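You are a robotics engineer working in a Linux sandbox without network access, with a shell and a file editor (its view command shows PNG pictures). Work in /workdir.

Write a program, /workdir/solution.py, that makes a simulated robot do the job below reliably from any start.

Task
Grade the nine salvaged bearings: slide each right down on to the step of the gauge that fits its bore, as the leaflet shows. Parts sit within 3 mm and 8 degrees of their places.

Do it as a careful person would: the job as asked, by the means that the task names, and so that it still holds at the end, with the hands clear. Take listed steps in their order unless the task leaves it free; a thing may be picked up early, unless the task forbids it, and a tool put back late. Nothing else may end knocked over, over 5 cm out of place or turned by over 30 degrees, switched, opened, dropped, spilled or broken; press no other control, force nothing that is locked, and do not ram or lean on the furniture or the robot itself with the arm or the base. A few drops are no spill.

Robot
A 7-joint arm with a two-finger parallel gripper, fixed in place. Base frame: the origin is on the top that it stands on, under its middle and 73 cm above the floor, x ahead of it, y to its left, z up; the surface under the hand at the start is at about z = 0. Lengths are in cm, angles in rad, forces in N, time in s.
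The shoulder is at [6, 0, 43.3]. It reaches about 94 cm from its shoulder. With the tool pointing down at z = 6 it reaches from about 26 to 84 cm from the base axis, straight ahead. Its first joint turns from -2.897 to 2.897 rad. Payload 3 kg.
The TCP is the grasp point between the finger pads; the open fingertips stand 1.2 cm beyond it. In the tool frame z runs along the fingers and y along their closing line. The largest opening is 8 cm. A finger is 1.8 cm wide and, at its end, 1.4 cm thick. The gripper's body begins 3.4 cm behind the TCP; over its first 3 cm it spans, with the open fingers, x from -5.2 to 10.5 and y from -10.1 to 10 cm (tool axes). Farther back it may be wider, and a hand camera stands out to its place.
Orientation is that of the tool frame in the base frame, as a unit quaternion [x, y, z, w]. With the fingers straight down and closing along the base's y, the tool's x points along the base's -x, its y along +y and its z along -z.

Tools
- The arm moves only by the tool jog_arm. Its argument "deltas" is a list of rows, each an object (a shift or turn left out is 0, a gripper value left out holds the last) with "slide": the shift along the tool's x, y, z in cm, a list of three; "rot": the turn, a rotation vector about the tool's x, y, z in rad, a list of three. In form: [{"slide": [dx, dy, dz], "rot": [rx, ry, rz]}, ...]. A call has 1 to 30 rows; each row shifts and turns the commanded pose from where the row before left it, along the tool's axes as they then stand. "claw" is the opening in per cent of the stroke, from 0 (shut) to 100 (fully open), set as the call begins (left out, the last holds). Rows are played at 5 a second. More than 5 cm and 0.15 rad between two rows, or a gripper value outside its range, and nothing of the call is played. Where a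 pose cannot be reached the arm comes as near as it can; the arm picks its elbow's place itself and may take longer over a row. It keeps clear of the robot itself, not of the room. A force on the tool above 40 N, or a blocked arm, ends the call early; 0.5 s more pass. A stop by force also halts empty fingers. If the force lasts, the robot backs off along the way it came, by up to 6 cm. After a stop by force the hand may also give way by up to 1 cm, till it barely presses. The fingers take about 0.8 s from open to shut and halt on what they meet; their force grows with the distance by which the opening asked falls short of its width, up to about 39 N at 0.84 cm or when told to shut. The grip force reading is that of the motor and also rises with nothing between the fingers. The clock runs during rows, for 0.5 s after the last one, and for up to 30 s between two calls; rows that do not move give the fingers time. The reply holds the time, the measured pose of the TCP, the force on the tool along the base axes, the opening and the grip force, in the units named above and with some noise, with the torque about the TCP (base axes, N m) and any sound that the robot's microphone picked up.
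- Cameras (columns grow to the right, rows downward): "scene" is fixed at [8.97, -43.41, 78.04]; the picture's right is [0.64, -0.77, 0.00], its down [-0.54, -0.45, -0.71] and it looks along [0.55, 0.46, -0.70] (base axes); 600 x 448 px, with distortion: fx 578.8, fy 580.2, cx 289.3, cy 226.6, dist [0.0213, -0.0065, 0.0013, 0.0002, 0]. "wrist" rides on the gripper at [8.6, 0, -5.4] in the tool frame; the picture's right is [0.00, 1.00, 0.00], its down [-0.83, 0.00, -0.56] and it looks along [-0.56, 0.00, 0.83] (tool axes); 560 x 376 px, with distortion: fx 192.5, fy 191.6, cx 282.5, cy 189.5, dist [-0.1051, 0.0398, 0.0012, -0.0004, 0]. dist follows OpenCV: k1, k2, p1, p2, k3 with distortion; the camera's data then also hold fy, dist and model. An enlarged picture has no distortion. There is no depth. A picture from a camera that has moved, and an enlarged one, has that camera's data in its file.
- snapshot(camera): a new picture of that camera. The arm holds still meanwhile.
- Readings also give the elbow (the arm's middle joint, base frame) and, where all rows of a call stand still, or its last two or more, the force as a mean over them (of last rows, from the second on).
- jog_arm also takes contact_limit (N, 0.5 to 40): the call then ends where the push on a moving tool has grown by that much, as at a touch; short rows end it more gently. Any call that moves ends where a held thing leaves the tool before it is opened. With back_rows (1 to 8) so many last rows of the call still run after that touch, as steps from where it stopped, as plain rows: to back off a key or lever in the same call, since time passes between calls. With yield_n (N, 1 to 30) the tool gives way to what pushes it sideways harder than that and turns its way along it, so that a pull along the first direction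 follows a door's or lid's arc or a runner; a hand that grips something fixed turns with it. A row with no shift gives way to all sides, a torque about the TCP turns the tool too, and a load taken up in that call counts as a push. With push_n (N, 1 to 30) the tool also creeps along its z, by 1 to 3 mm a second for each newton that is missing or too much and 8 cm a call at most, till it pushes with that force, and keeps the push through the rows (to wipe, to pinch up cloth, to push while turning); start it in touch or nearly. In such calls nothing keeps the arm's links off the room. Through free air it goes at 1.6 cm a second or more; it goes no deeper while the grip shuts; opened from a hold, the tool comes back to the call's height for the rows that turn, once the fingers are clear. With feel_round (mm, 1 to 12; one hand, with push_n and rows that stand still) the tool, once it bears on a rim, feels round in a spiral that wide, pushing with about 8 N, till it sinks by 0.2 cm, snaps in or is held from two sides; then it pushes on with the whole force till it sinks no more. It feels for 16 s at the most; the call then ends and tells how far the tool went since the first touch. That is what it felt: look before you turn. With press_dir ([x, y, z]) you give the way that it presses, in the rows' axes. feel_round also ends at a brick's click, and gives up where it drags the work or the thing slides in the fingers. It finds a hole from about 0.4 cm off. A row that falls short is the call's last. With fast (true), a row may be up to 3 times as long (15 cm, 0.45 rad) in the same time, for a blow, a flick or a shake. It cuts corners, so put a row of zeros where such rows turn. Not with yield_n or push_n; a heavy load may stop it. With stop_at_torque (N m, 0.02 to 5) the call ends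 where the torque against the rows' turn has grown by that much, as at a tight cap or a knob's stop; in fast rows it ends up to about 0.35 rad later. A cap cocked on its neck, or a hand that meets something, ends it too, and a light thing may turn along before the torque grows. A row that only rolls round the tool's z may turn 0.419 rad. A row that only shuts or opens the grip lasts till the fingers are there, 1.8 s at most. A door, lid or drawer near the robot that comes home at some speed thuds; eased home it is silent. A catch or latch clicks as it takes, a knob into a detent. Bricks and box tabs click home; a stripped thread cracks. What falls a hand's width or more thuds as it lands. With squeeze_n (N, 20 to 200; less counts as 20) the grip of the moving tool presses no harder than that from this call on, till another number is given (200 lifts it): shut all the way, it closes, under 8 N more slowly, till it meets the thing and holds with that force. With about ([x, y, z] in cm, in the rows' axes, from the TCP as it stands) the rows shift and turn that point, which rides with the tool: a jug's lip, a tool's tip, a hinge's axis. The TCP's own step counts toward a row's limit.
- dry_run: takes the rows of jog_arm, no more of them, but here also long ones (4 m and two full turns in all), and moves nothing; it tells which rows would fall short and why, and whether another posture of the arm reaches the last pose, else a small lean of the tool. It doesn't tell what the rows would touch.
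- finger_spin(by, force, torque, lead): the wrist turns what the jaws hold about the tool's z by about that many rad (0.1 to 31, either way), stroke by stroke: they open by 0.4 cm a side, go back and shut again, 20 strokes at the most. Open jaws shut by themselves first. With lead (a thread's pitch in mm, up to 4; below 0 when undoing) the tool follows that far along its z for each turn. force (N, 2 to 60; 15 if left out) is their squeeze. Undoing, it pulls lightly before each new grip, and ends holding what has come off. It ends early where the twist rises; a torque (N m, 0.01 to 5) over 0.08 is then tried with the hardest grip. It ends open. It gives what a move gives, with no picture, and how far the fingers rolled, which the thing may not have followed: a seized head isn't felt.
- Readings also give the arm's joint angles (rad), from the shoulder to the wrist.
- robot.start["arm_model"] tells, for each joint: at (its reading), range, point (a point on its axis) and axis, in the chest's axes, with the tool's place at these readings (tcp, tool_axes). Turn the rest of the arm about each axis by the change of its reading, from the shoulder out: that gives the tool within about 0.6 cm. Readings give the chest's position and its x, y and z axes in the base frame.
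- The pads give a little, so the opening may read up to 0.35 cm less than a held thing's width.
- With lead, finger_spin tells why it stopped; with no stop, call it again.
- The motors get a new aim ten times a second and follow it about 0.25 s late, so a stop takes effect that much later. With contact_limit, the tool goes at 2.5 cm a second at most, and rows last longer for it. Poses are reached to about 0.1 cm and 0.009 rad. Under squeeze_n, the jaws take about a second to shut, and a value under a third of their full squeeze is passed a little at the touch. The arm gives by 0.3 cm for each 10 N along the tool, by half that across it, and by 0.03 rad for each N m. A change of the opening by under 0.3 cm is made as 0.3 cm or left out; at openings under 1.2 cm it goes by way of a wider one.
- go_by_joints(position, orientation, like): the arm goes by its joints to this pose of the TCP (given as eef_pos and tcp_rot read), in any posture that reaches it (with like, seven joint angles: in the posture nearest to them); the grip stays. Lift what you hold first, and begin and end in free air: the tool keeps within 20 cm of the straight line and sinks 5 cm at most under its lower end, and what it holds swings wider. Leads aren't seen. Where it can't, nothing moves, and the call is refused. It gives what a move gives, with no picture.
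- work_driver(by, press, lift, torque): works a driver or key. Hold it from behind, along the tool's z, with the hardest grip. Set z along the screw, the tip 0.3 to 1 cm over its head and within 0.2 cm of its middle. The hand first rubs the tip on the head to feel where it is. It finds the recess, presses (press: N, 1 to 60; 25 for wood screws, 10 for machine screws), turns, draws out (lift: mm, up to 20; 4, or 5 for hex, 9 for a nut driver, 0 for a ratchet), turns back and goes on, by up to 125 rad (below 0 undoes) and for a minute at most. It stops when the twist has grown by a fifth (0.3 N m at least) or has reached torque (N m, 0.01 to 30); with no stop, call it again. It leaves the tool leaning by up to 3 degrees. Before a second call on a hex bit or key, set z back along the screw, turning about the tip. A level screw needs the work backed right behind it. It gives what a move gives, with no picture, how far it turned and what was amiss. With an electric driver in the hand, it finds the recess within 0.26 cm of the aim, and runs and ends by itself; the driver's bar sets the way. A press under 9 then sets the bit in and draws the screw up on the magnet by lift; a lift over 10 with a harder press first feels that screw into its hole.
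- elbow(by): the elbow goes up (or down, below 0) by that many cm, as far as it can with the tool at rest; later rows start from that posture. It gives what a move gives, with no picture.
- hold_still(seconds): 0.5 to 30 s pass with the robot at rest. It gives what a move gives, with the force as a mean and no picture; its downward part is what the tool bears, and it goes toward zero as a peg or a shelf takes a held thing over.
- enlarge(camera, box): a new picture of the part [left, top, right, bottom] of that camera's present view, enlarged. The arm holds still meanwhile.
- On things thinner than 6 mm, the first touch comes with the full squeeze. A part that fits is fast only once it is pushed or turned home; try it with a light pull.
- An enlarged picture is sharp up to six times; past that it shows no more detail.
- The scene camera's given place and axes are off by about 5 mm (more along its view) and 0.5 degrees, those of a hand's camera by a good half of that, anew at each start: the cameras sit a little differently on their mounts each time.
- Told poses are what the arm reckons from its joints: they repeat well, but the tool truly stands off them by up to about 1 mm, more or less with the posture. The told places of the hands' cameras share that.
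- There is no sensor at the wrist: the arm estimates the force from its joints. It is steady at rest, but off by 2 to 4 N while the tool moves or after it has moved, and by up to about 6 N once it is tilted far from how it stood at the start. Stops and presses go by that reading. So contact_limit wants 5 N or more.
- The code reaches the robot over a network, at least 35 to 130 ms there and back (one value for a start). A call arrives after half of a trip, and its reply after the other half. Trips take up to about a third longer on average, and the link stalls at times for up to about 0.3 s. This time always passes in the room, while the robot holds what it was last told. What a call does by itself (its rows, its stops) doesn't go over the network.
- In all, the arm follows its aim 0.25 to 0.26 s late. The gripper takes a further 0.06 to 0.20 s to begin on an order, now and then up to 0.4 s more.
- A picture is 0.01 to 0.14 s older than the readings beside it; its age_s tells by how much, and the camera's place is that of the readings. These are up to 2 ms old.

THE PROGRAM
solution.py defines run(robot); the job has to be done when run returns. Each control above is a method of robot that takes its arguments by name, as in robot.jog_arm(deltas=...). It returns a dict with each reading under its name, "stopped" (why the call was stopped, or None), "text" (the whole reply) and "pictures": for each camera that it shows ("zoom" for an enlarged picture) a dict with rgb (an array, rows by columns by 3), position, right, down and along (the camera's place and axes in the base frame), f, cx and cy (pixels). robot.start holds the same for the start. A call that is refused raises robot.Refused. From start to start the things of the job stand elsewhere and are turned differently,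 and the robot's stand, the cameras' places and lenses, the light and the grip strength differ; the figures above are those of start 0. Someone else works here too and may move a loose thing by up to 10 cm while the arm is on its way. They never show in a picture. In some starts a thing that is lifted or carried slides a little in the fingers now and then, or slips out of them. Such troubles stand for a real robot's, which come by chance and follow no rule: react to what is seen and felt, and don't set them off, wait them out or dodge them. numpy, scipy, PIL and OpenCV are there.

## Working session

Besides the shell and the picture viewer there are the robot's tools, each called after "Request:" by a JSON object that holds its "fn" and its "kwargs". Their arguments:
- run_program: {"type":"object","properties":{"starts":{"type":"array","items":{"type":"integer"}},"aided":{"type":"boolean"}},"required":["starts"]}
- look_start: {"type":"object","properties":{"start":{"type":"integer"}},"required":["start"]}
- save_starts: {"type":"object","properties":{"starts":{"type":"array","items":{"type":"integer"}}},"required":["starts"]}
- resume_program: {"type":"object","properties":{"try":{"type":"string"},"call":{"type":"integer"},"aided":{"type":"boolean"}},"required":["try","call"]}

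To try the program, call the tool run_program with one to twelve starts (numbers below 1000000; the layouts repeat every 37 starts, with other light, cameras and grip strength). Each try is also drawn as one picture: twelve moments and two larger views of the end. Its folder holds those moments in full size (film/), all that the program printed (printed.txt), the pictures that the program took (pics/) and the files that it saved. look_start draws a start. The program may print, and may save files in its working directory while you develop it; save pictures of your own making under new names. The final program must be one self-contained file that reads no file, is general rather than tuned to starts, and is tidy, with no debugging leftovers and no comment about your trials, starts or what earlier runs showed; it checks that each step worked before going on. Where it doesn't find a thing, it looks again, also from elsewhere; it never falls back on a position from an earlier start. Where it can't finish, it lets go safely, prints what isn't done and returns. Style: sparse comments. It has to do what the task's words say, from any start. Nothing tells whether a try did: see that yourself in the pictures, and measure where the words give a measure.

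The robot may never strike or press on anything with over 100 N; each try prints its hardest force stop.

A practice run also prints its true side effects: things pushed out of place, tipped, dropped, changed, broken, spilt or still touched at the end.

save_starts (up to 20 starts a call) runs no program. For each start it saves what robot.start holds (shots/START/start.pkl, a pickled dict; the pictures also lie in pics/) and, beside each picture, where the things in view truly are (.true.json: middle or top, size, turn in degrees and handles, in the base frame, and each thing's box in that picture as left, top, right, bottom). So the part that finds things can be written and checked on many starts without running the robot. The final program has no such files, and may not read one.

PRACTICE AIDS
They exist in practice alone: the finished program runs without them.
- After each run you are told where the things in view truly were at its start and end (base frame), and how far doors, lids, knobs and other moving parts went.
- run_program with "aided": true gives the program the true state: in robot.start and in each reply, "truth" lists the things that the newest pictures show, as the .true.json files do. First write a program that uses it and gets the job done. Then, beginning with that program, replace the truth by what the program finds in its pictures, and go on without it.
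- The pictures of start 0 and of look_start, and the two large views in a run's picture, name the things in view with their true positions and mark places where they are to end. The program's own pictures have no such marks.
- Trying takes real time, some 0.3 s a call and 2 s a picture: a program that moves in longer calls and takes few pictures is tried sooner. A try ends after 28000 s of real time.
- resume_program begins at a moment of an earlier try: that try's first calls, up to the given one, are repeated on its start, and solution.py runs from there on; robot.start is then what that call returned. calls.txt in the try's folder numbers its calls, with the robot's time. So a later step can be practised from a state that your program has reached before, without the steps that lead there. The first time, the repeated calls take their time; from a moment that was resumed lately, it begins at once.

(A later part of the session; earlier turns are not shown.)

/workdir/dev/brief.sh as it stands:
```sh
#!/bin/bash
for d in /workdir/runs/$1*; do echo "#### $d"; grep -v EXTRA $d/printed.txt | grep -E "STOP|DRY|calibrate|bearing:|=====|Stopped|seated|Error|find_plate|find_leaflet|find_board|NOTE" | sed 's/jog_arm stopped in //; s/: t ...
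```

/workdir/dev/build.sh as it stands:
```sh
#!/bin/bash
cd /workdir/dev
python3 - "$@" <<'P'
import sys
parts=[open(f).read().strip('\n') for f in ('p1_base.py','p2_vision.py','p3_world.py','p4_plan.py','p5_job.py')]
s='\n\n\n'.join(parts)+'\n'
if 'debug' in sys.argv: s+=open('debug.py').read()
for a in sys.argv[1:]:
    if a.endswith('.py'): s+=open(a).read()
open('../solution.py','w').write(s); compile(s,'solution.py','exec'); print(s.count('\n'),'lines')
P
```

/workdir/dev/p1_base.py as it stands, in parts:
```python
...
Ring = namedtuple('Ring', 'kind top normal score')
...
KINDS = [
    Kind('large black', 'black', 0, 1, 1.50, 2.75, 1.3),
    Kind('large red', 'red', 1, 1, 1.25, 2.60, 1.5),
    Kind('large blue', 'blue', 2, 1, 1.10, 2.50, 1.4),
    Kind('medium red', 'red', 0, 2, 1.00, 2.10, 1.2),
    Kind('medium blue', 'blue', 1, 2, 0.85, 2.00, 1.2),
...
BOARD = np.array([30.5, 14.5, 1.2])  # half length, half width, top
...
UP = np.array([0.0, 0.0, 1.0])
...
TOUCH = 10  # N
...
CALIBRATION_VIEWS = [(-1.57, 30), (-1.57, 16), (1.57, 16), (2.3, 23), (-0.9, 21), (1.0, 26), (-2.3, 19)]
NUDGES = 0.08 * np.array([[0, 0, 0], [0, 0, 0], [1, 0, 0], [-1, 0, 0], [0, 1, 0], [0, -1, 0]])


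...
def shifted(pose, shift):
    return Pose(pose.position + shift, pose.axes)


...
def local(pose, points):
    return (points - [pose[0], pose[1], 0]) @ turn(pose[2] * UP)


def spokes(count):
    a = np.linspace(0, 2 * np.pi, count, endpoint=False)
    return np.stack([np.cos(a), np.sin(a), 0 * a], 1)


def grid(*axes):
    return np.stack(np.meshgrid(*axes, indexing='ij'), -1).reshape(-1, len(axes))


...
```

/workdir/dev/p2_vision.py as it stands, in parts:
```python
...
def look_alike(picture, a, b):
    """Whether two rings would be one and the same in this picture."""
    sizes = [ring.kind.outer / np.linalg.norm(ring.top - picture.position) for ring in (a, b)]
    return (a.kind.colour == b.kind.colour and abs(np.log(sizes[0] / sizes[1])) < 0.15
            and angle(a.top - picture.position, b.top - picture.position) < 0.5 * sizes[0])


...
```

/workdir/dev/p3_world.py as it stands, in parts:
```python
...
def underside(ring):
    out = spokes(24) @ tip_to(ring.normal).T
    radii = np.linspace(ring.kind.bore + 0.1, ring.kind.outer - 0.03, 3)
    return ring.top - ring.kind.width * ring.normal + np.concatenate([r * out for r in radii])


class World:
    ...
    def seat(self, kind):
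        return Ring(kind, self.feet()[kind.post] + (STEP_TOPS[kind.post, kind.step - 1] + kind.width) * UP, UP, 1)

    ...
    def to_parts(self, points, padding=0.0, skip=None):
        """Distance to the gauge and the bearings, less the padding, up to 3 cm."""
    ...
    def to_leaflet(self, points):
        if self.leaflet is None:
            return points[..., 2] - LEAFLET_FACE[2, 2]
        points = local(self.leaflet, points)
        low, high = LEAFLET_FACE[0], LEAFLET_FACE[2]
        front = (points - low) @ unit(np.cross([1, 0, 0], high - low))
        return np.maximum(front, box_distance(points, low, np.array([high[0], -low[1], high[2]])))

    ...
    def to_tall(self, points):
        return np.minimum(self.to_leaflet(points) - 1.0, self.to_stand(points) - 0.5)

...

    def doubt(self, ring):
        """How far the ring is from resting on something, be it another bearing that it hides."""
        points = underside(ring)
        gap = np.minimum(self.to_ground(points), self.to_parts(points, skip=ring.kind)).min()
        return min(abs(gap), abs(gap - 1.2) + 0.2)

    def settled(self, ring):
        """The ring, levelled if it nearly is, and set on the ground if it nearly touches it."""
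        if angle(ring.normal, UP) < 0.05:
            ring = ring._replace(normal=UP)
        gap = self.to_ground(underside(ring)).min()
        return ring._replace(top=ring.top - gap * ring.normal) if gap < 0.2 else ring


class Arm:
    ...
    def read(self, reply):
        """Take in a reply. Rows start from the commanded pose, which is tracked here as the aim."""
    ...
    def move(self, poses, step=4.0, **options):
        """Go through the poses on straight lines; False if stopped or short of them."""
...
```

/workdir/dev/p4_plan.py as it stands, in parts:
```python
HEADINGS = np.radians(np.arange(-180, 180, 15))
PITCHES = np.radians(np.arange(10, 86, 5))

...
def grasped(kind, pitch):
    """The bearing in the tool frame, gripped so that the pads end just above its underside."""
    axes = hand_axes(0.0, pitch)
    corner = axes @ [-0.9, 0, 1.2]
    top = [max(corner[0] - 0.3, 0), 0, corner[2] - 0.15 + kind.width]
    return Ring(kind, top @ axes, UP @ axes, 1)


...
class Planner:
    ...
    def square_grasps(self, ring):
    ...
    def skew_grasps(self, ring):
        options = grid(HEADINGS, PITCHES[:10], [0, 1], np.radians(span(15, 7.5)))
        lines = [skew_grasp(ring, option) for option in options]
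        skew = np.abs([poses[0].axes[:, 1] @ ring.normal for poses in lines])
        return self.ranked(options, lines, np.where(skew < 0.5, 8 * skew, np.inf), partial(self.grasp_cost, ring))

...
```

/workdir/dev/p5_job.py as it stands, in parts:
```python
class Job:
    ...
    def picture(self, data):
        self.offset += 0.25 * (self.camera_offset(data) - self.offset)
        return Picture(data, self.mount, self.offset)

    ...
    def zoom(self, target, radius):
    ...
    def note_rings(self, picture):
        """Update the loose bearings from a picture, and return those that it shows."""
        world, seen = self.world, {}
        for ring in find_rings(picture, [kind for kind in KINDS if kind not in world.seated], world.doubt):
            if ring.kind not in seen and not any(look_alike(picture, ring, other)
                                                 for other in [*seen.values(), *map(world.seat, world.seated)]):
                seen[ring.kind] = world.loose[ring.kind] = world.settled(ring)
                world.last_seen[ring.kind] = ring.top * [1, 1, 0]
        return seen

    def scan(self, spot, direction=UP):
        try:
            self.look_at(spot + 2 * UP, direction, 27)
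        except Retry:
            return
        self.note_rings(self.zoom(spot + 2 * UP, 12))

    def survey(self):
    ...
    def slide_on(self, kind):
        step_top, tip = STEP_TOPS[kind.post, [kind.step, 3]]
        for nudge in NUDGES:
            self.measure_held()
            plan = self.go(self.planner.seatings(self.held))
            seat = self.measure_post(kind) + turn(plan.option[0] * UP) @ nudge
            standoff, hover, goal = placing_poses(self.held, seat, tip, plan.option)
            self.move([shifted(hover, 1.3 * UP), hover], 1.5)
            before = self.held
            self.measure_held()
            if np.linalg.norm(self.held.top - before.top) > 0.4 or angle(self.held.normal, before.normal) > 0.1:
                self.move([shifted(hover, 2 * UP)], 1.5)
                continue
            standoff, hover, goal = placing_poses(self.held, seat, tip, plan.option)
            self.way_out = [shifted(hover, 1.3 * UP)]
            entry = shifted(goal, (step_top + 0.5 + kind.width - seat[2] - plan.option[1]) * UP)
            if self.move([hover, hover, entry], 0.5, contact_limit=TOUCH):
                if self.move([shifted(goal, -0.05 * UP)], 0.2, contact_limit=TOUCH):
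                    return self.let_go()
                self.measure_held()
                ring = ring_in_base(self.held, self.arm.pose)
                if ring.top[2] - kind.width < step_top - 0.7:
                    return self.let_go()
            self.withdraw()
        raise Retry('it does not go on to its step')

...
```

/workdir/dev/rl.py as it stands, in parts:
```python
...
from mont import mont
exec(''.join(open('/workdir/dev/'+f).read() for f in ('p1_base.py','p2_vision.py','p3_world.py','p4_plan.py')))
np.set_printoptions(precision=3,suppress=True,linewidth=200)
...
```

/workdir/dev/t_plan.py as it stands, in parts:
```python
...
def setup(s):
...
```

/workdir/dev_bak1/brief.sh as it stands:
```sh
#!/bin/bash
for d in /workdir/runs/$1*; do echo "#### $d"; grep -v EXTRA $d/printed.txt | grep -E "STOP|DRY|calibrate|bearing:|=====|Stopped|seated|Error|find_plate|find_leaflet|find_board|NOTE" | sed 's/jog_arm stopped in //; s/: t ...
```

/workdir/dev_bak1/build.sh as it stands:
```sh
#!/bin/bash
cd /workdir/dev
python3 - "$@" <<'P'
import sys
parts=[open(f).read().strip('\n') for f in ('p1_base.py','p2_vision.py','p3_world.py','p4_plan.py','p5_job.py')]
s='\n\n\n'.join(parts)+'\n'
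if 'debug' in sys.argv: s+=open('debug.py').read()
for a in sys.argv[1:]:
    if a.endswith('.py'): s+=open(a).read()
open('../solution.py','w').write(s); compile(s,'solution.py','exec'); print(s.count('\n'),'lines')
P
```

```bash
cd /workdir; rm -rf dev_bak2; cp -r dev dev_bak2; cd dev; nproc; python - <<'E'
import re
def sub(f,a,b):
    s=open(f).read(); assert s.count(a)==1,(f,a,s.count(a)); open(f,'w').write(s.replace(a,b))
sub('p1_base.py',"""NUDGES = 0.08 * np.array([[0, 0, 0], [0, 0, 0], [1, 0, 0], [-1, 0, 0], [0, 1, 0], [0, -1, 0]])
""","""# Aims for entering a step. The leaning hand gives way forwards under load, so they lie a little behind the post.
NUDGES = 0.08 * np.array([[0, 0, 0], [0, 0, 0], [-1, 0, 0], [0, 1, 0], [0, -1, 0], [1, 0, 0]]) - [0.06, 0, 0]
SURE = 0.7  # score of a bearing that is seen well
""")
sub('p4_plan.py',"PITCHES = np.radians(np.arange(10, 86, 5))","PITCHES = np.radians(np.arange(-10, 86, 5))")
sub('p4_plan.py',"corner = axes @ [-0.9, 0, 1.2]","corner = axes @ [-0.9 * np.sign(pitch), 0, 1.2]")
sub('p4_plan.py',"options = grid(HEADINGS, PITCHES[:10], [0, 1]","options = grid(HEADINGS, PITCHES[2:14], [0, 1]")
sub('p3_world.py',"""    def doubt(self, ring):""","""    def explains(self, picture, ring):
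        \"\"\"Whether this sighting is only a drawing on the leaflet or a bearing that is already seated.\"\"\"
        return (self.to_leaflet(np.linspace(picture.position, ring.top, 30)).min() < 0.3
                or any(look_alike(picture, ring, self.seat(kind)) for kind in self.seated))

    def doubt(self, ring):""")
sub('p5_job.py',"""            if ring.kind not in seen and not any(look_alike(picture, ring, other)
                                                 for other in [*seen.values(), *map(world.seat, world.seated)]):
                seen[ring.kind] = world.loose[ring.kind] = world.settled(ring)
                world.last_seen[ring.kind] = ring.top * [1, 1, 0]
        return seen
""","""            if ring.kind in seen or world.explains(picture, ring) or any(look_alike(picture, ring, other) for other in seen.values()):
                continue
            if ring.score > SURE or np.linalg.norm(ring.top - world.loose.get(ring.kind, ring).top) < 1.5:
                seen[ring.kind] = world.loose[ring.kind] = world.settled(ring)
            if ring.score > SURE:
                world.last_seen[ring.kind] = ring.top * [1, 1, 0]
        return seen
""")
sub('p5_job.py',"""        self.note_rings(self.zoom(spot + 2 * UP, 12))
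""","""        known = set(self.world.loose)
        for kind, ring in self.note_rings(self.zoom(spot + 2 * UP, 12)).items():
            if ring.score < SURE and kind not in known:
                self.world.loose.pop(kind)
                self.note_rings(self.zoom(ring.top, kind.outer + 2))
""")
sub('p5_job.py',"""            entry = shifted(goal, (step_top + 0.5 + kind.width - seat[2] - plan.option[1]) * UP)
            if self.move([hover, hover, entry], 0.5, contact_limit=TOUCH):
                if self.move([shifted(goal, -0.05 * UP)], 0.2, contact_limit=TOUCH):""","""            entry = shifted(goal, (step_top + 0.3 + kind.width - seat[2] - plan.option[1]) * UP)
            if self.move([hover, hover, entry], 0.5, contact_limit=TOUCH):
                if self.move([shifted(goal, -0.05 * UP)], 0.12, contact_limit=TOUCH):""")
E
grep -n "PITCHES" p*.py
```

```text
2
p4_plan.py:2:PITCHES = np.radians(np.arange(-10, 86, 5))
p4_plan.py:138:        options = grid(HEADINGS, PITCHES, [0, 1])
p4_plan.py:154:        options = grid(HEADINGS, PITCHES[2:14], [0, 1], np.radians(span(15, 7.5)))
```

```bash
cd /workdir/dev; cat > t_mc.py <<'E'
from t_plan import *
import os
rng=np.random.default_rng(int(sys.argv[1])); T0=time.time()
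while time.time()-T0<540:
    s=int(rng.integers(37))
    try: arm,w,P=setup(s)
    except Exception as e: continue
    ki=int(rng.choice([2,5,6,7,8])); k=KINDS[ki]
    if k not in w.loose: continue
    for o in KINDS[:ki]: w.loose.pop(o,None); w.seated.append(o)
    r0=w.loose.pop(k)
    for _ in range(200):
        d=rng.uniform(3,10)*spokes(360)[rng.integers(360)]
        p=r0.top*[1,1,0]+d; l=local(w.board,p); e=(np.abs(l[:2])-BOARD[:2])
        if e.max()<-k.outer*0.3: z=BOARD[2]
        elif e.max()>k.outer: z=0
        else: continue
        r=Ring(k,p+(z+k.width)*UP,UP,1)
        gap=w.to_parts(underside(r)+0.3*UP).min()
        if gap>1.0 and w.to_tall(underside(r)).min()>1 and (gap<2.9 or rng.random()<0.1): break
    else: continue
    w.loose[k]=r; t=time.time()
    g=next(P.square_grasps(r),None)
    print(s,k.name,r.top,'loc',local(w.gauge,r.top)[:2],'gap %.1f'%gap,'NONE' if g is None else ('%.1f'%g.cost,np.degrees(g.option[:2]).round()),'%.0fs'%(time.time()-t),flush=True)
E
(OMP_NUM_THREADS=1 python t_mc.py 1 > /tmp/mc1.txt 2>&1 &) ; OMP_NUM_THREADS=1 timeout 570 python t_mc.py 2 > /tmp/mc2.txt 2>&1; cat /tmp/mc1.txt /tmp/mc2.txt | grep -v missing > /tmp/mc.txt; wc -l /tmp/mc.txt; grep -c NONE /tmp/mc.txt; grep NONE /tmp/mc.txt;  grep -E "'[0-9][0-9]\.[0-9]'" /tmp/mc.txt
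```

```text
399 /tmp/mc.txt
14
13 medium black [16.25 11.72  1.1 ] loc [-43.5    0.84] gap 3.0 NONE 3s
9 medium black [  8.31 -11.89   1.1 ] loc [-33.73   0.94] gap 3.0 NONE 3s
29 medium black [18.18 13.86  1.1 ] loc [-34.82  12.36] gap 3.0 NONE 2s
4 medium black [16.25  6.22  1.1 ] loc [-36.75   4.72] gap 3.0 NONE 2s
3 medium black [ 1.42 20.68  1.1 ] loc [-37.41   7.12] gap 3.0 NONE 3s
4 medium black [15.02 13.48  1.1 ] loc [-37.98  11.98] gap 3.0 NONE 2s
23 small black [65.68 62.38  0.9 ] loc [32.57 -8.84] gap 3.0 NONE 1s
8 medium black [18.01  8.95  1.1 ] loc [-35.24   7.58] gap 3.0 NONE 2s
35 medium black [18.39  6.33  1.1 ] loc [-30.53  15.02] gap 3.0 NONE 2s
14 medium black [17.36 -3.05  1.1 ] loc [-37.89   9.11] gap 3.0 NONE 3s
14 medium black [16.48  6.16  1.1 ] loc [-32.    16.25] gap 3.0 NONE 2s
8 medium black [15.03  8.29  1.1 ] loc [-38.22   6.91] gap 3.0 NONE 2s
3 medium black [ 4.09 17.01  1.1 ] loc [-38.12   2.63] gap 3.0 NONE 2s
3 medium black [13.4 20.8  2.3] loc [-28.85  -1.28] gap 3.0 NONE 6s
```

```bash
cd /workdir/dev; ./build.sh debug
```

```text
1350 lines
```

Request:
{"fn": "run_program", "kwargs": {"starts": [1,12,17,18,19,20,21,22,23,24,26,27], "aided": true}}

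```text
start 1: the program ran to its end; ended at 441 s after 216 calls; force stops 0; side effects: none; picture: runs/017_start1/film.png
truly, at the start (base frame, cm): large black bearing middle [78.9, 17.3, 1.9], turned -77.0 degrees; medium red bearing middle [84.4, -2.8, 1.8], turned 21.0 degrees; small blue bearing middle [36.1, -10.3, 1.3], turned -169.0 degrees; large red bearing middle [28.3, -1.3, 2.0], turned -158.0 degrees; medium blue bearing middle [39.6, 10.1, 1.8], turned -23.0 degrees; small black bearing middle [76.7, 6.3, 1.7], turned 149.0 degrees; large blue bearing middle [75.3, -5.1, 1.9], turned 36.0 degrees; medium black bearing middle [29.6, 19.9, 1.6], turned -169.0 degrees; small red bearing middle [38.8, 1.3, 1.6], turned -155.0 degrees; bearing gauge middle [58.0, 6.5, 5.3], turned 0.0 degrees; bearing board middle [58.0, 5.0, 0.6], turned 0.0 degrees
truly, at the end (base frame, cm): large black bearing middle [49.5, 7.0, 4.3], turned -78.0 degrees; medium red bearing middle [49.5, 7.0, 6.2], turned -144.0 degrees; small blue bearing middle [49.5, 7.0, 8.0], turned -77.0 degrees; large red bearing middle [58.0, 7.0, 4.4], turned -128.0 degrees; medium blue bearing middle [58.0, 7.0, 6.4], turned -23.0 degrees; small black bearing middle [58.0, 7.0, 8.2], turned -136.0 degrees; large blue bearing middle [66.5, 7.0, 4.3], turned 81.0 degrees; medium black bearing middle [66.5, 7.0, 6.3], turned -46.0 degrees; small red bearing middle [66.5, 7.0, 7.9], turned -155.0 degrees; bearing gauge middle [58.0, 6.5, 5.3], turned 0.0 degrees; bearing board middle [58.0, 5.0, 0.6], turned 0.0 degrees; leaflet middle [57.8, 34.7, 13.3], turned 2.0 degrees

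start 12: the program ran to its end; ended at 447 s after 234 calls; force stops 0; side effects: none; picture: runs/017_start12/film.png
truly, at the start (base frame, cm): large black bearing middle [70.6, 11.1, 1.9], turned -155.0 degrees; medium red bearing middle [79.1, 1.9, 1.8], turned -119.0 degrees; small blue bearing middle [33.3, -12.7, 1.7], turned 101.0 degrees; large red bearing middle [25.1, -7.1, 2.0], turned 58.0 degrees; medium blue bearing middle [34.5, 8.5, 1.8], turned 0.0 degrees; small black bearing middle [69.8, -1.0, 1.7], turned -165.0 degrees; large blue bearing middle [72.9, -14.2, 1.9], turned 165.0 degrees; medium black bearing middle [23.3, 9.6, 1.8], turned -132.0 degrees; small red bearing middle [37.6, 2.9, 1.6], turned 98.0 degrees; bearing gauge middle [53.0, 1.5, 5.3], turned 0.0 degrees
truly, at the end (base frame, cm): large black bearing middle [44.5, 2.0, 4.3], turned -140.0 degrees; medium red bearing middle [44.5, 2.0, 6.2], turned -33.0 degrees; small blue bearing middle [44.5, 2.0, 8.0], turned 127.0 degrees; large red bearing middle [53.0, 2.0, 4.4], turned 90.0 degrees; medium blue bearing middle [53.0, 2.0, 6.4], turned 0.0 degrees; small black bearing middle [53.0, 2.0, 8.2], turned -165.0 degrees; large blue bearing middle [61.5, 2.0, 4.3], turned 93.0 degrees; medium black bearing middle [61.5, 2.0, 6.3], turned -166.0 degrees; small red bearing middle [61.5, 1.9, 7.9], turned 83.0 degrees; bearing gauge middle [53.0, 1.5, 5.3], turned 0.0 degrees; bearing board middle [53.0, 0.0, 0.6], turned 0.0 degrees; leaflet middle [55.1, 29.0, 13.3], turned 3.0 degrees

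start 17: the program ran to its end; ended at 462 s after 257 calls; force stops 0; side effects: none; picture: runs/017_start17/film.png
truly, at the start (base frame, cm): large black bearing middle [14.5, 65.9, 1.9], turned 23.0 degrees; medium red bearing middle [30.1, 74.6, 1.8], turned 177.0 degrees; small blue bearing middle [40.1, 32.5, 1.4], turned 164.0 degrees; large red bearing middle [29.8, 20.9, 2.0], turned -115.0 degrees; medium blue bearing middle [13.9, 30.3, 1.8], turned -94.0 degrees; small black bearing middle [30.1, 66.0, 1.7], turned -69.0 degrees; large blue bearing middle [38.0, 71.5, 1.9], turned -13.0 degrees; medium black bearing middle [21.9, 26.3, 1.8], turned -24.0 degrees; small red bearing middle [33.8, 29.6, 1.6], turned 21.0 degrees; leaflet middle [-3.0, 43.7, 13.3], turned 96.0 degrees; bearing gauge middle [23.5, 48.0, 5.3], turned 90.0 degrees
truly, at the end (base frame, cm): large black bearing middle [23.0, 39.5, 4.3], turned 51.0 degrees; medium red bearing middle [23.0, 39.5, 6.2], turned -63.0 degrees; small blue bearing middle [23.0, 39.5, 8.0], turned 62.0 degrees; large red bearing middle [23.0, 48.0, 4.4], turned -159.0 degrees; medium blue bearing middle [23.0, 48.0, 6.4], turned -79.0 degrees; small black bearing middle [23.0, 48.0, 8.2], turned -9.0 degrees; large blue bearing middle [23.0, 56.5, 4.3], turned 78.0 degrees; medium black bearing middle [23.0, 56.5, 6.3], turned -7.0 degrees; small red bearing middle [23.0, 56.5, 7.9], turned 51.0 degrees; bearing gauge middle [23.5, 48.0, 5.3], turned 90.0 degrees; bearing board middle [25.0, 48.0, 0.6], turned 90.0 degrees; leaflet middle [-3.0, 43.7, 13.3], turned 96.0 degrees

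start 18: the program ran to its end; ended at 381 s after 208 calls; force stops 0; side effects: none; picture: runs/017_start18/film.png
truly, at the start (base frame, cm): large black bearing middle [60.1, -41.7, 1.9], turned -45.0 degrees; medium red bearing middle [65.2, -49.2, 1.8], turned 4.0 degrees; small blue bearing middle [25.5, -28.4, 1.7], turned 82.0 degrees; large red bearing middle [21.8, -13.7, 2.0], turned 50.0 degrees; medium blue bearing middle [34.6, -13.4, 1.8], turned -53.0 degrees; small black bearing middle [53.3, -48.8, 1.7], turned 9.0 degrees; large blue bearing middle [46.5, -51.6, 1.9], turned -109.0 degrees; medium black bearing middle [28.7, -2.0, 1.4], turned -150.0 degrees; small red bearing middle [28.1, -18.0, 1.6], turned 179.0 degrees; leaflet middle [61.4, -14.0, 13.3], turned -49.0 degrees; bearing gauge middle [42.1, -32.9, 5.3], turned -45.0 degrees
truly, at the end (base frame, cm): large black bearing middle [36.4, -26.5, 4.3], turned -15.0 degrees; medium red bearing middle [36.4, -26.5, 6.2], turned 109.0 degrees; small blue bearing middle [36.4, -26.5, 8.0], turned 67.0 degrees; large red bearing middle [42.4, -32.5, 4.4], turned 170.0 degrees; medium blue bearing middle [42.4, -32.5, 6.4], turned -23.0 degrees; small black bearing middle [42.4, -32.5, 8.2], turned -49.0 degrees; large blue bearing middle [48.4, -38.5, 4.3], turned -49.0 degrees; medium black bearing middle [48.5, -38.5, 6.3], turned 132.0 degrees; small red bearing middle [48.5, -38.5, 7.9], turned 180.0 degrees; bearing gauge middle [42.1, -32.9, 5.3], turned -45.0 degrees; bearing board middle [41.0, -33.9, 0.6], turned -45.0 degrees; leaflet middle [61.4, -14.0, 13.3], turned -49.0 degrees

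start 19: the program ran to its end; ended at 364 s after 205 calls; force stops 0; side effects: none; picture: runs/017_start19/film.png
truly, at the start (base frame, cm): large black bearing middle [72.5, 15.9, 1.9], turned 38.0 degrees; medium red bearing middle [78.6, 0.3, 1.8], turned 67.0 degrees; small blue bearing middle [31.5, -5.2, 1.7], turned 107.0 degrees; large red bearing middle [26.2, 7.6, 2.0], turned -70.0 degrees; medium blue bearing middle [38.0, 16.8, 1.8], turned -70.0 degrees; small black bearing middle [71.4, 6.4, 1.7], turned -45.0 degrees; large blue bearing middle [69.1, -9.3, 1.9], turned 168.0 degrees; medium black bearing middle [28.0, 15.6, 1.8], turned 18.0 degrees; small red bearing middle [36.6, 7.0, 1.6], turned -73.0 degrees; bearing gauge middle [53.0, 6.5, 5.3], turned 0.0 degrees; bearing board middle [53.0, 5.0, 0.6], turned 0.0 degrees
truly, at the end (base frame, cm): large black bearing middle [44.5, 7.0, 4.3], turned -22.0 degrees; medium red bearing middle [44.5, 7.0, 6.2], turned 7.0 degrees; small blue bearing middle [44.5, 7.0, 8.0], turned 137.0 degrees; large red bearing middle [53.0, 7.0, 4.4], turned 6.0 degrees; medium blue bearing middle [53.0, 7.0, 6.4], turned -130.0 degrees; small black bearing middle [53.0, 7.0, 8.2], turned -31.0 degrees; large blue bearing middle [61.5, 7.0, 4.3], turned 138.0 degrees; medium black bearing middle [61.5, 7.0, 6.3], turned 63.0 degrees; small red bearing middle [61.5, 7.0, 7.9], turned 153.0 degrees; bearing gauge middle [53.0, 6.5, 5.3], turned 0.0 degrees; bearing board middle [53.0, 5.0, 0.6], turned 0.0 degrees; leaflet middle [49.3, 34.6, 13.3], turned 9.0 degrees

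start 20: the program ran to its end; ended at 425 s after 222 calls; force stops 0; side effects: none; picture: runs/017_start20/film.png
truly, at the start (base frame, cm): large black bearing middle [80.7, 15.0, 1.9], turned -176.0 degrees; medium red bearing middle [87.0, 7.4, 1.8], turned -27.0 degrees; small blue bearing middle [38.9, -5.1, 1.4], turned 1.0 degrees; large red bearing middle [35.3, 6.0, 2.0], turned 74.0 degrees; medium blue bearing middle [45.6, 23.6, 1.8], turned 18.0 degrees; small black bearing middle [79.3, 9.1, 1.7], turned 90.0 degrees; large blue bearing middle [79.7, -4.0, 1.9], turned 13.0 degrees; medium black bearing middle [29.5, 24.5, 0.6], turned -19.0 degrees; small red bearing middle [43.2, 5.9, 1.6], turned 107.0 degrees; bearing gauge middle [63.0, 11.5, 5.3], turned 0.0 degrees; bearing board middle [63.0, 10.0, 0.6], turned 0.0 degrees
truly, at the end (base frame, cm): large black bearing middle [54.5, 12.0, 4.3], turned -26.0 degrees; medium red bearing middle [54.5, 12.0, 6.2], turned 168.0 degrees; small blue bearing middle [54.5, 12.0, 8.0], turned -44.0 degrees; large red bearing middle [63.0, 12.0, 4.4], turned 119.0 degrees; medium blue bearing middle [63.0, 12.0, 6.4], turned 93.0 degrees; small black bearing middle [63.0, 12.0, 8.2], turned 90.0 degrees; large blue bearing middle [71.5, 11.9, 4.3], turned -17.0 degrees; medium black bearing middle [71.5, 12.0, 6.3], turned 10.0 degrees; small red bearing middle [71.5, 12.0, 7.9], turned 152.0 degrees; bearing gauge middle [63.0, 11.5, 5.3], turned 0.0 degrees; bearing board middle [63.0, 10.0, 0.6], turned 0.0 degrees; leaflet middle [59.5, 40.5, 13.3], turned 6.0 degrees

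start 21: the program ran to its end; ended at 389 s after 210 calls; force stops 0; side effects: none; picture: runs/017_start21/film.png
truly, at the start (base frame, cm): large black bearing middle [80.6, 19.2, 1.9], turned 35.0 degrees; medium red bearing middle [84.5, 9.5, 1.8], turned 0.0 degrees; small blue bearing middle [36.0, 0.4, 1.7], turned 142.0 degrees; large red bearing middle [30.8, 8.9, 2.0], turned -22.0 degrees; medium blue bearing middle [37.5, 22.5, 1.8], turned -7.0 degrees; small black bearing middle [76.0, 9.0, 1.7], turned 0.0 degrees; large blue bearing middle [74.8, 0.5, 1.9], turned -28.0 degrees; medium black bearing middle [29.8, 16.4, 1.8], turned 138.0 degrees; small red bearing middle [39.0, 5.4, 1.6], turned -176.0 degrees; leaflet middle [44.9, 37.0, 13.3], turned -2.0 degrees
truly, at the end (base frame, cm): large black bearing middle [49.5, 12.0, 4.3], turned -70.0 degrees; medium red bearing middle [49.5, 12.0, 6.2], turned -165.0 degrees; small blue bearing middle [49.5, 12.0, 8.0], turned 157.0 degrees; large red bearing middle [58.0, 11.9, 4.4], turned 22.0 degrees; medium blue bearing middle [58.0, 12.0, 6.4], turned 83.0 degrees; small black bearing middle [58.0, 12.0, 8.2], turned 90.0 degrees; large blue bearing middle [66.5, 12.0, 4.3], turned 17.0 degrees; medium black bearing middle [66.5, 12.0, 6.3], turned 137.0 degrees; small red bearing middle [66.5, 12.0, 7.9], turned -161.0 degrees; bearing gauge middle [58.0, 11.5, 5.3], turned 0.0 degrees; bearing board middle [58.0, 10.0, 0.6], turned 0.0 degrees; leaflet middle [44.9, 37.0, 13.3], turned -2.0 degrees

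start 22: the program ran to its end; ended at 394 s after 222 calls; force stops 0; side effects: none; picture: runs/017_start22/film.png
truly, at the start (base frame, cm): large black bearing middle [80.1, 18.6, 1.9], turned -104.0 degrees; medium red bearing middle [88.4, 9.4, 1.8], turned -150.0 degrees; small blue bearing middle [42.1, -5.6, 1.2], turned -72.0 degrees; large red bearing middle [33.6, 4.3, 2.0], turned 120.0 degrees; medium blue bearing middle [39.5, 18.5, 1.8], turned 0.0 degrees; small black bearing middle [74.4, 8.2, 1.7], turned -67.0 degrees; large blue bearing middle [78.3, -1.7, 1.9], turned -9.0 degrees; medium black bearing middle [29.0, 18.7, 1.8], turned -30.0 degrees; small red bearing middle [40.5, 9.5, 1.6], turned 0.0 degrees; leaflet middle [52.0, 40.1, 13.3], turned 9.0 degrees; bearing gauge middle [58.0, 11.5, 5.3], turned 0.0 degrees
truly, at the end (base frame, cm): large black bearing middle [49.5, 12.0, 4.3], turned -149.0 degrees; medium red bearing middle [49.5, 12.0, 6.2], turned 45.0 degrees; small blue bearing middle [49.5, 12.0, 8.0], turned -120.0 degrees; large red bearing middle [58.0, 12.0, 4.4], turned -150.0 degrees; medium blue bearing middle [58.0, 12.0, 6.4], turned 14.0 degrees; small black bearing middle [58.0, 12.0, 8.2], turned -52.0 degrees; large blue bearing middle [66.5, 12.0, 4.3], turned -41.0 degrees; medium black bearing middle [66.5, 12.0, 6.3], turned -61.0 degrees; small red bearing middle [66.5, 12.0, 7.9], turned 0.0 degrees; bearing gauge middle [58.0, 11.5, 5.3], turned 0.0 degrees; bearing board middle [58.0, 10.0, 0.6], turned 0.0 degrees; leaflet middle [52.0, 40.1, 13.3], turned 9.0 degrees

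start 23: the program ran to its end; ended at 386 s after 207 calls; force stops 0; side effects: none; picture: runs/017_start23/film.png
truly, at the start (base frame, cm): large black bearing middle [45.2, 63.6, 1.9], turned 45.0 degrees; medium red bearing middle [53.1, 66.8, 1.8], turned 88.0 degrees; small blue bearing middle [28.2, 24.4, 1.7], turned 121.0 degrees; large red bearing middle [18.9, 24.0, 2.0], turned -80.0 degrees; medium blue bearing middle [13.4, 38.8, 1.8], turned -159.0 degrees; small black bearing middle [58.4, 58.0, 1.7], turned -74.0 degrees; large blue bearing middle [64.2, 51.8, 1.9], turned -21.0 degrees; medium black bearing middle [10.5, 29.4, 1.8], turned 142.0 degrees; small red bearing middle [22.3, 32.2, 1.6], turned 131.0 degrees; bearing gauge middle [36.4, 45.6, 5.3], turned 45.0 degrees; bearing board middle [37.5, 44.6, 0.6], turned 45.0 degrees
truly, at the end (base frame, cm): large black bearing middle [30.0, 39.9, 4.3], turned -165.0 degrees; medium red bearing middle [30.0, 39.9, 6.2], turned -77.0 degrees; small blue bearing middle [30.1, 39.9, 8.0], turned 137.0 degrees; large red bearing middle [36.0, 46.0, 4.4], turned -66.0 degrees; medium blue bearing middle [36.0, 46.0, 6.4], turned -179.0 degrees; small black bearing middle [36.0, 45.9, 8.2], turned 119.0 degrees; large blue bearing middle [42.1, 52.0, 4.3], turned -84.0 degrees; medium black bearing middle [42.1, 52.0, 6.3], turned 156.0 degrees; small red bearing middle [42.1, 52.0, 7.9], turned 131.0 degrees; bearing gauge middle [36.4, 45.6, 5.3], turned 45.0 degrees; bearing board middle [37.5, 44.6, 0.6], turned 45.0 degrees; leaflet middle [21.5, 70.0, 13.3], turned 45.0 degrees

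start 24: the program ran to its end; ended at 403 s after 220 calls; force stops 0; side effects: none; picture: runs/017_start24/film.png
truly, at the start (base frame, cm): large black bearing middle [59.5, 34.1, 1.9], turned -171.0 degrees; medium red bearing middle [71.0, 31.8, 1.8], turned -17.0 degrees; small blue bearing middle [45.9, -1.2, 1.7], turned 119.0 degrees; large red bearing middle [35.7, -3.7, 2.0], turned -92.0 degrees; medium blue bearing middle [32.5, 6.9, 1.8], turned 68.0 degrees; small black bearing middle [65.1, 28.3, 1.7], turned 45.0 degrees; large blue bearing middle [78.6, 20.7, 1.5], turned 55.0 degrees; medium black bearing middle [22.5, -1.4, 0.6], turned -137.0 degrees; small red bearing middle [39.6, 3.5, 1.6], turned 45.0 degrees; leaflet middle [31.2, 40.3, 13.3], turned 43.0 degrees; bearing gauge middle [50.6, 17.3, 5.3], turned 45.0 degrees; bearing board middle [51.6, 16.3, 0.6], turned 45.0 degrees
truly, at the end (base frame, cm): large black bearing middle [44.2, 11.7, 4.3], turned 24.0 degrees; medium red bearing middle [44.2, 11.7, 6.2], turned -123.0 degrees; small blue bearing middle [44.2, 11.7, 8.0], turned 134.0 degrees; large red bearing middle [50.2, 17.7, 4.4], turned -122.0 degrees; medium blue bearing middle [50.2, 17.7, 6.4], turned 83.0 degrees; small black bearing middle [50.2, 17.7, 8.2], turned 29.0 degrees; large blue bearing middle [56.2, 23.7, 4.3], turned -49.0 degrees; medium black bearing middle [56.2, 23.7, 6.3], turned -122.0 degrees; small red bearing middle [56.2, 23.7, 7.9], turned 119.0 degrees; bearing gauge middle [50.6, 17.3, 5.3], turned 45.0 degrees; bearing board middle [51.6, 16.3, 0.6], turned 45.0 degrees; leaflet middle [31.2, 40.3, 13.3], turned 43.0 degrees

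start 26: the program ran to its end; ended at 361 s after 207 calls; force stops 0; side effects: none; picture: runs/017_start26/film.png
truly, at the start (base frame, cm): large black bearing middle [74.9, 6.7, 1.9], turned 91.0 degrees; medium red bearing middle [79.5, -0.5, 1.8], turned 0.0 degrees; small blue bearing middle [38.5, -15.5, 1.2], turned -115.0 degrees; large red bearing middle [27.0, 0.0, 2.0], turned 0.0 degrees; medium blue bearing middle [36.7, 12.2, 1.8], turned 126.0 degrees; small black bearing middle [71.8, -1.9, 1.7], turned 95.0 degrees; large blue bearing middle [72.0, -11.1, 1.9], turned 170.0 degrees; medium black bearing middle [23.1, 7.9, 1.8], turned 88.0 degrees; small red bearing middle [29.0, -6.7, 1.6], turned 34.0 degrees; bearing gauge middle [53.0, 1.5, 5.3], turned 0.0 degrees; bearing board middle [53.0, 0.0, 0.6], turned 0.0 degrees; leaflet middle [47.4, 30.8, 13.3], turned 1.0 degrees
truly, at the end (base frame, cm): large black bearing middle [44.5, 1.9, 4.3], turned 91.0 degrees; medium red bearing middle [44.5, 2.0, 6.2], turned -90.0 degrees; small blue bearing middle [44.5, 2.0, 8.0], turned -23.0 degrees; large red bearing middle [53.0, 2.0, 4.4], turned 75.0 degrees; medium blue bearing middle [53.0, 2.0, 6.4], turned 171.0 degrees; small black bearing middle [53.0, 2.0, 8.2], turned 95.0 degrees; large blue bearing middle [61.5, 2.0, 4.3], turned 110.0 degrees; medium black bearing middle [61.5, 2.0, 6.3], turned 58.0 degrees; small red bearing middle [61.5, 2.0, 7.9], turned 49.0 degrees; bearing gauge middle [53.0, 1.5, 5.3], turned 0.0 degrees; bearing board middle [53.0, 0.0, 0.6], turned 0.0 degrees; leaflet middle [47.4, 30.8, 13.3], turned 1.0 degrees

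start 27: the program ran to its end; ended at 372 s after 206 calls; force stops 0; side effects: none; picture: runs/017_start27/film.png
truly, at the start (base frame, cm): large black bearing middle [67.5, -36.5, 1.9], turned -38.0 degrees; medium red bearing middle [65.3, -48.8, 1.8], turned -25.0 degrees; small blue bearing middle [18.3, -26.2, 1.2], turned -100.0 degrees; large red bearing middle [21.9, -14.8, 2.0], turned 97.0 degrees; medium blue bearing middle [33.4, -10.3, 1.8], turned 88.0 degrees; small black bearing middle [55.7, -47.5, 1.7], turned -96.0 degrees; large blue bearing middle [49.1, -51.8, 1.9], turned 116.0 degrees; medium black bearing middle [28.0, -5.8, 1.8], turned 58.0 degrees; small red bearing middle [29.0, -24.2, 1.6], turned 29.0 degrees; bearing gauge middle [45.6, -29.3, 5.3], turned -45.0 degrees; bearing board middle [44.5, -30.4, 0.6], turned -45.0 degrees
truly, at the end (base frame, cm): large black bearing middle [40.0, -22.9, 4.3], turned 127.0 degrees; medium red bearing middle [40.0, -23.0, 6.2], turned 95.0 degrees; small blue bearing middle [39.9, -22.9, 8.0], turned 2.0 degrees; large red bearing middle [46.0, -28.9, 4.4], turned 128.0 degrees; medium blue bearing middle [46.0, -29.0, 6.4], turned 103.0 degrees; small black bearing middle [45.9, -29.0, 8.2], turned -82.0 degrees; large blue bearing middle [52.0, -35.0, 4.3], turned 176.0 degrees; medium black bearing middle [52.0, -35.0, 6.3], turned 43.0 degrees; small red bearing middle [51.9, -35.0, 7.9], turned 29.0 degrees; bearing gauge middle [45.6, -29.3, 5.3], turned -45.0 degrees; bearing board middle [44.5, -30.4, 0.6], turned -45.0 degrees; leaflet middle [67.0, -13.3, 13.3], turned -44.0 degrees
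```

```bash
cd /workdir/dev; ./brief.sh 017 | grep -v "True \[" | grep -vE "find_plate|find_board|find_leaflet" | cut -c1-150
```

```text
#### /workdir/runs/017_start1
  [  53 0.1] calibrate: (([ 0.07, -0.21, -0.39]), ([ 0.63, -3.25,  1.  ]), ('ERR', ([ 0.02, -0.04,  0.01])), ([0.23, 0.29, 0.33, 0.23, 0.16, 0.18]))
All nine bearings are seated.
#### /workdir/runs/017_start12
  [  65 0.0] calibrate: (([ 0.1 , -0.09,  0.13]), ([ 3.58, -6.79,  1.38]), ('ERR', ([ 0.02, -0.08, -0.3 ])), ([0.15, 0.09, 0.1 , 0.13, 0.12, 0.1 ]))
large red bearing: the fingers did not close on it
All nine bearings are seated.
#### /workdir/runs/017_start17
  [  68 0.1] calibrate: (([-0.13,  0.28, -0.02]), ([ 1.42,  2.7 , -0.53]), ('ERR', ([ 0.08, -0.01, -0.29])), ([0.08, 0.05, 0.14, 0.07, 0.12, 0.12]))
    STOP row 2: the held thing left the tool; the commanded pose is now the measured one [14.52, 65.85, 4.63] [-0.1, 0.1, -0.6] 2.88
large black bearing: it slipped out of the fingers
    STOP row 4: the held thing left the tool; the commanded pose is now the measured one [29.83, 20.8, 8.93] [-1.6, 0.6, -0.9] 1.04
large red bearing: it slipped out of the fingers
    STOP row 4: the held thing left the tool; the commanded pose is now the measured one [28.94, 32.82, 11.77] [-0.7, 0.0, 0.4] 0.0
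large red bearing: it slipped out of the fingers
All nine bearings are seated.
#### /workdir/runs/017_start18
  [  71 0.1] calibrate: (([-0.02, -0.04,  0.71]), ([ 4.46, -0.28,  0.03]), ('ERR', ([-0.05,  0.  , -0.08])), ([0.08, 0.06, 0.12, 0.06, 0.08, 0.08]))
All nine bearings are seated.
#### /workdir/runs/017_start19
  [  58 0.1] calibrate: (([-0.2 ,  0.1 ,  0.17]), ([ 3.17, -0.02, -0.39]), ('ERR', ([ 0.1 ,  0.05, -0.11])), ([0.06, 0.1 , 0.13, 0.1 , 0.17, 0.12]))
All nine bearings are seated.
#### /workdir/runs/017_start20
  [  55 0.1] calibrate: (([-0.23, -0.25, -0.58]), ([ 2.63, -4.41,  0.78]), ('ERR', ([-0.01, -0.09, -0.13])), ([0.06, 0.08, 0.12, 0.09, 0.09, 0.07]))
All nine bearings are seated.
#### /workdir/runs/017_start21
  [  66 0.1] calibrate: (([-0.24,  0.15,  0.62]), ([-1.9 , -2.07,  0.21]), ('ERR', ([-0.01, -0.04, -0.04])), ([0.09, 0.07, 0.06, 0.04, 0.05, 0.08]))
All nine bearings are seated.
#### /workdir/runs/017_start22
  [  67 0.1] calibrate: (([-0.05,  0.18,  0.23]), ([-5.66,  2.12, -0.34]), ('ERR', ([ 0.04, -0.03, -0.1 ])), ([0.08, 0.11, 0.08, 0.12, 0.09, 0.07]))
    STOP row 4: the held thing left the tool; the commanded pose is now the measured one [39.46, 18.45, 9.32] [-0.6, 0.3, -1.3] 0.0
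medium blue bearing: it slipped out of the fingers
All nine bearings are seated.
#### /workdir/runs/017_start23
  [  64 0.1] calibrate: (([-0.1 ,  0.18, -0.45]), ([-0.54, -5.91,  1.05]), ('ERR', ([ 0.02,  0.02, -0.21])), ([0.16, 0.12, 0.09, 0.09, 0.17, 0.2 ]))
All nine bearings are seated.
#### /workdir/runs/017_start24
  [  52 0.1] calibrate: (([0.17, 0.02, 0.  ]), ([-4.21,  3.1 , -0.96]), ('ERR', ([ 0.01, -0.01,  0.04])), ([0.09, 0.09, 0.13, 0.18, 0.19, 0.17]))
    STOP row 6 [59.61, 34.08, 3.27] [0.9, 1.9, 2.5] 6.59
large black bearing: the fingers touched something
    STOP row 18 [44.32, 11.69, 9.15] [-1.0, -0.8, 3.9] 3.11
All nine bearings are seated.
#### /workdir/runs/017_start26
  [  52 0.1] calibrate: (([ 0.05, -0.06, -0.69]), ([-0.67,  1.98, -0.05]), ('ERR', ([ 0.02, -0.02, -0.23])), ([0.05, 0.04, 0.14, 0.19, 0.22, 0.19]))
All nine bearings are seated.
#### /workdir/runs/017_start27
  [  72 0.1] calibrate: (([-0.01, -0.03, -0.03]), ([ 4.02, -3.02,  0.45]), ('ERR', ([ 0.02, -0.06,  0.08])), ([0.1 , 0.08, 0.08, 0.11, 0.09, 0.08]))
All nine bearings are seated.
```

```bash
cd /workdir; grep -v "^ *$" runs/017_start12/printed.txt | grep -B8 -A14 "did not close" | cut -c1-190; echo ------; grep -v "^ *$" runs/017_start24/printed.txt | grep -B8 -A14 "fingers touched" | cut -c1-190;  echo ------; grep -v "^ *$" runs/017_start24/printed.txt | grep -B8 -A8 "row 18" | cut -c1-190
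```

```text
        large black 0.93 c [44.47  1.99 10.64] tilt 0.2 ERR [ 0.07 -0.01  0.04]/0
  [ 217 0.6] measure_held: top [-0.27  0.01  0.21] pitch 39.8 roll 0.4 w 5.46
  [ 242 0.7] find_rings: #19 doubt
        large black 0.87 c [44.49  1.95  4.25] tilt 0.4 ERR [-0.01 -0.05 -0.05]/0
  [ 242 8.9] grade: ======== large black True [44.5, 2.0, 4.3]
  [ 250 2.4] go: cost 0.9 opt [-30.  45.   0.] at [25.09 -7.19 10.61] q [-0.3   0.38 -0.09  2.73  0.18  0.82 -0.05] plan-q [ 0.13  0.   -0.11 -0.    0.08  0.01 -0.06]
  [ 252 0.8] find_rings: #20 doubt
        large red 0.89 c [25.06 -7.16  1.93] tilt 2.1 ERR [-0.04 -0.06 -0.07]/0
large red bearing: the fingers did not close on it
  [ 270 0.4] go: cost 1.0 opt [-15.  35.   3.] at [30.61 -8.56 19.57] q [-0.23  0.04 -0.09  2.74 -0.04  0.97 -0.02] plan-q [ 0.09  0.   -0.09 -0.    0.    0.    0.  ]
  [ 275 3.2] find_rings: #21 doubt
        large red 0.96 c [28.13 -9.01  1.93] tilt 1.5 ERR [-0.07 -0.11 -0.07]/0
        small blue 0.88 c [ 33.16 -12.82   1.72] tilt 0.6 ERR [-0.14 -0.12  0.02]/0
        medium black 0.85 c [23.29  9.51  1.67] tilt 0.5 ERR [-0.01 -0.09 -0.13]/0
        medium blue 0.69 c [34.52  8.45  1.52] tilt 1.0 ERR [ 0.02 -0.05 -0.28]/0
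  [ 285 3.2] go: cost 1.1 opt [ 0. 40.  0.] at [28.18 -8.96 10.59] q [-0.19  0.37 -0.09  2.7  -0.22  0.76 -0.07] plan-q [ 0.06  0.   -0.05 -0.    0.03  0.   -0.02]
  [ 288 1.7] find_rings: #22 doubt
        large red 0.89 c [28.25 -8.98  1.91] tilt 0.8 ERR [ 0.05 -0.08 -0.09]/0
        small blue 0.88 c [ 33.28 -12.8    1.69] tilt 0.5 ERR [-0.02 -0.1  -0.01]/0
  [ 307 0.6] find_rings: #23 doubt
        large red 0.94 c [28.26 -8.98  9.75] tilt 0.5 ERR [-0.04 -0.08 -0.05]/0
  [ 307 0.7] measure_held: top [-0.16  0.01  0.1 ] pitch 39.8 roll 0.3 w 5.12
  [ 315 0.7] go: cost 1.1 opt [30.  0.] at [56.6   4.09 13.12] q [ 0.08  0.73  0.09  1.79 -0.29  1.29 -0.18] plan-q [-0.11 -0.    0.12  0.   -0.08  0.01  0.06]
------
        small black 0.92 c [65.09 28.23  1.65] tilt 0.6 ERR [-0.01 -0.07 -0.05]/0
        medium red 0.85 c [71.02 31.78  1.82] tilt 0.5 ERR [ 0.02 -0.02  0.02]/0
  [ 152 5.5] go: cost 1.2 opt [90. 45.  0.] at [59.6  34.08 10.62] q [ 0.94  1.11 -0.31  1.26 -0.29  1.36 -0.71] plan-q [ 0.14  0.03 -0.21  0.01  0.18 -0.04 -0.09]
  [ 161 1.4] find_rings: #14 doubt
        large black 0.97 c [59.54 34.07  1.83] tilt 0.7 ERR [ 0.04 -0.03 -0.07]/0
        small black 0.71 c [65.09 28.27  1.61] tilt 0.8 ERR [-0.01 -0.03 -0.09]/0
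    STOP jog_arm stopped in row 6: the force on the tool changed by as much as was asked; the commanded pos [59.61, 34.08, 3.27] [0.9, 1.9, 2.5] 6.59
    EXTRA {'stopped in row 6': "the force on the tool changed by as much as was asked; the commanded pose now lies on the row's line, as far along as the tool got"}
large black bearing: the fingers touched something
  [ 174 0.4] go: cost 0.7 opt [75. 35.  3.] at [60.97 39.63 19.66] q [ 0.85  1.09 -0.24  0.97 -0.13  1.6  -0.59] plan-q [ 0.1   0.01 -0.19  0.01  0.15 -0.02 -0.06]
  [ 192 3.3] find_rings: #15 doubt
        large black 0.96 c [65.38 37.03  1.8 ] tilt 1.1 ERR [ 0.08 -0.07 -0.1 ]/0
        medium red 0.95 c [71.09 31.79  1.74] tilt 0.7 ERR [ 0.09 -0.01 -0.06]/0
        small black 0.91 c [65.13 28.26  1.63] tilt 1.0 ERR [ 0.03 -0.04 -0.07]/0
  [ 222 5.7] go: cost 1.4 opt [120.  45.   0.] at [65.32 37.01 10.61] q [ 0.96  1.11 -0.33  1.31 -0.54  1.03 -0.97] plan-q [ 0.12  0.02 -0.16  0.02  0.16 -0.06 -0.06]
  [ 231 1.9] find_rings: #16 doubt
        large black 0.97 c [65.3  37.03  1.84] tilt 0.5 ERR [ 0.   -0.07 -0.06]/0
  [ 251 0.5] find_rings: #17 doubt
        large black 0.94 c [65.32 37.    9.59] tilt 0.9 ERR [ 0.02  0.   -0.01]/1
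  [ 251 0.5] measure_held: top [-0.25  0.03  0.23] pitch 44.8 roll -0.3 w 5.46
  [ 267 0.9] go: cost 1.1 opt [-45.   0.] at [47.79  8.08 12.99] q [ 0.31  0.58 -0.3   2.17  0.75  1.19  0.21] plan-q [ 0.38  0.03 -0.38 -0.02  0.19  0.12 -0.13]
  [ 269 0.1] locate_post: #18 post 0 shift [-0.    0.01  0.01] score 0.90
  [ 274 0.7] find_rings: #19 doubt
------
  [ 658 0.8] find_rings: #47 doubt
        small blue 0.86 c [45.83 -1.23  9.53] tilt 0.1 ERR [0.03 0.07 0.03]/0
  [ 658 0.8] measure_held: top [-0.28  0.04  0.58] pitch 35.2 roll 0.3 w 3.11
  [ 663 0.3] go: cost 0.1 opt [15.  0.] at [48.05 12.65 12.91] q [ 0.39  0.57 -0.11  2.1   0.09  1.09 -0.04] plan-q [ 0.11  0.01 -0.11 -0.    0.07  0.   -0.05]
  [ 664 0.1] locate_post: #48 post 0 shift [-0.03  0.05  0.03] score 0.85
  [ 671 1.1] find_rings: #49 doubt
        small blue 0.92 c [44.15 11.61 10.47] tilt 0.4 ERR [0.05 0.01 0.07]/1
  [ 671 1.1] measure_held: top [-0.28  0.04  0.57] pitch 34.8 roll 0.3 w 3.11
    STOP jog_arm stopped in row 18: the force on the tool changed by as much as was asked; the commanded po [44.32, 11.69, 9.15] [-1.0, -0.8, 3.9] 3.11
    EXTRA {'stopped in row 18': "the force on the tool changed by as much as was asked; the commanded pose now lies on the row's line, as far along as the tool got"}
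  [ 690 0.9] find_rings: #50 doubt
        small blue 0.87 c [44.23 11.69  8.03] tilt 0.3 ERR [ 0.03 -0.01  0.03]/0
  [ 690 1.0] measure_held: top [-0.28  0.04  0.57] pitch 34.9 roll 0.1 w 3.11
  [ 700 0.9] find_rings: #51 doubt
        small blue 0.91 c [44.24 11.69  8.04] tilt 0.2 ERR [ 0.04 -0.01  0.04]/0
  [ 700 6.8] grade: ======== small blue True [44.2, 11.7, 8.0]
  [ 710 2.0] go: cost 0.7 opt [30. 25.  0.] at [65.12 28.18 10.58] q [ 0.48  1.06 -0.04  1.22  0.01  1.3  -0.07] plan-q [ 0.02  0.   -0.04 -0.    0.03 -0.   -0.01]
  [ 713 0.6] find_rings: #52 doubt
```

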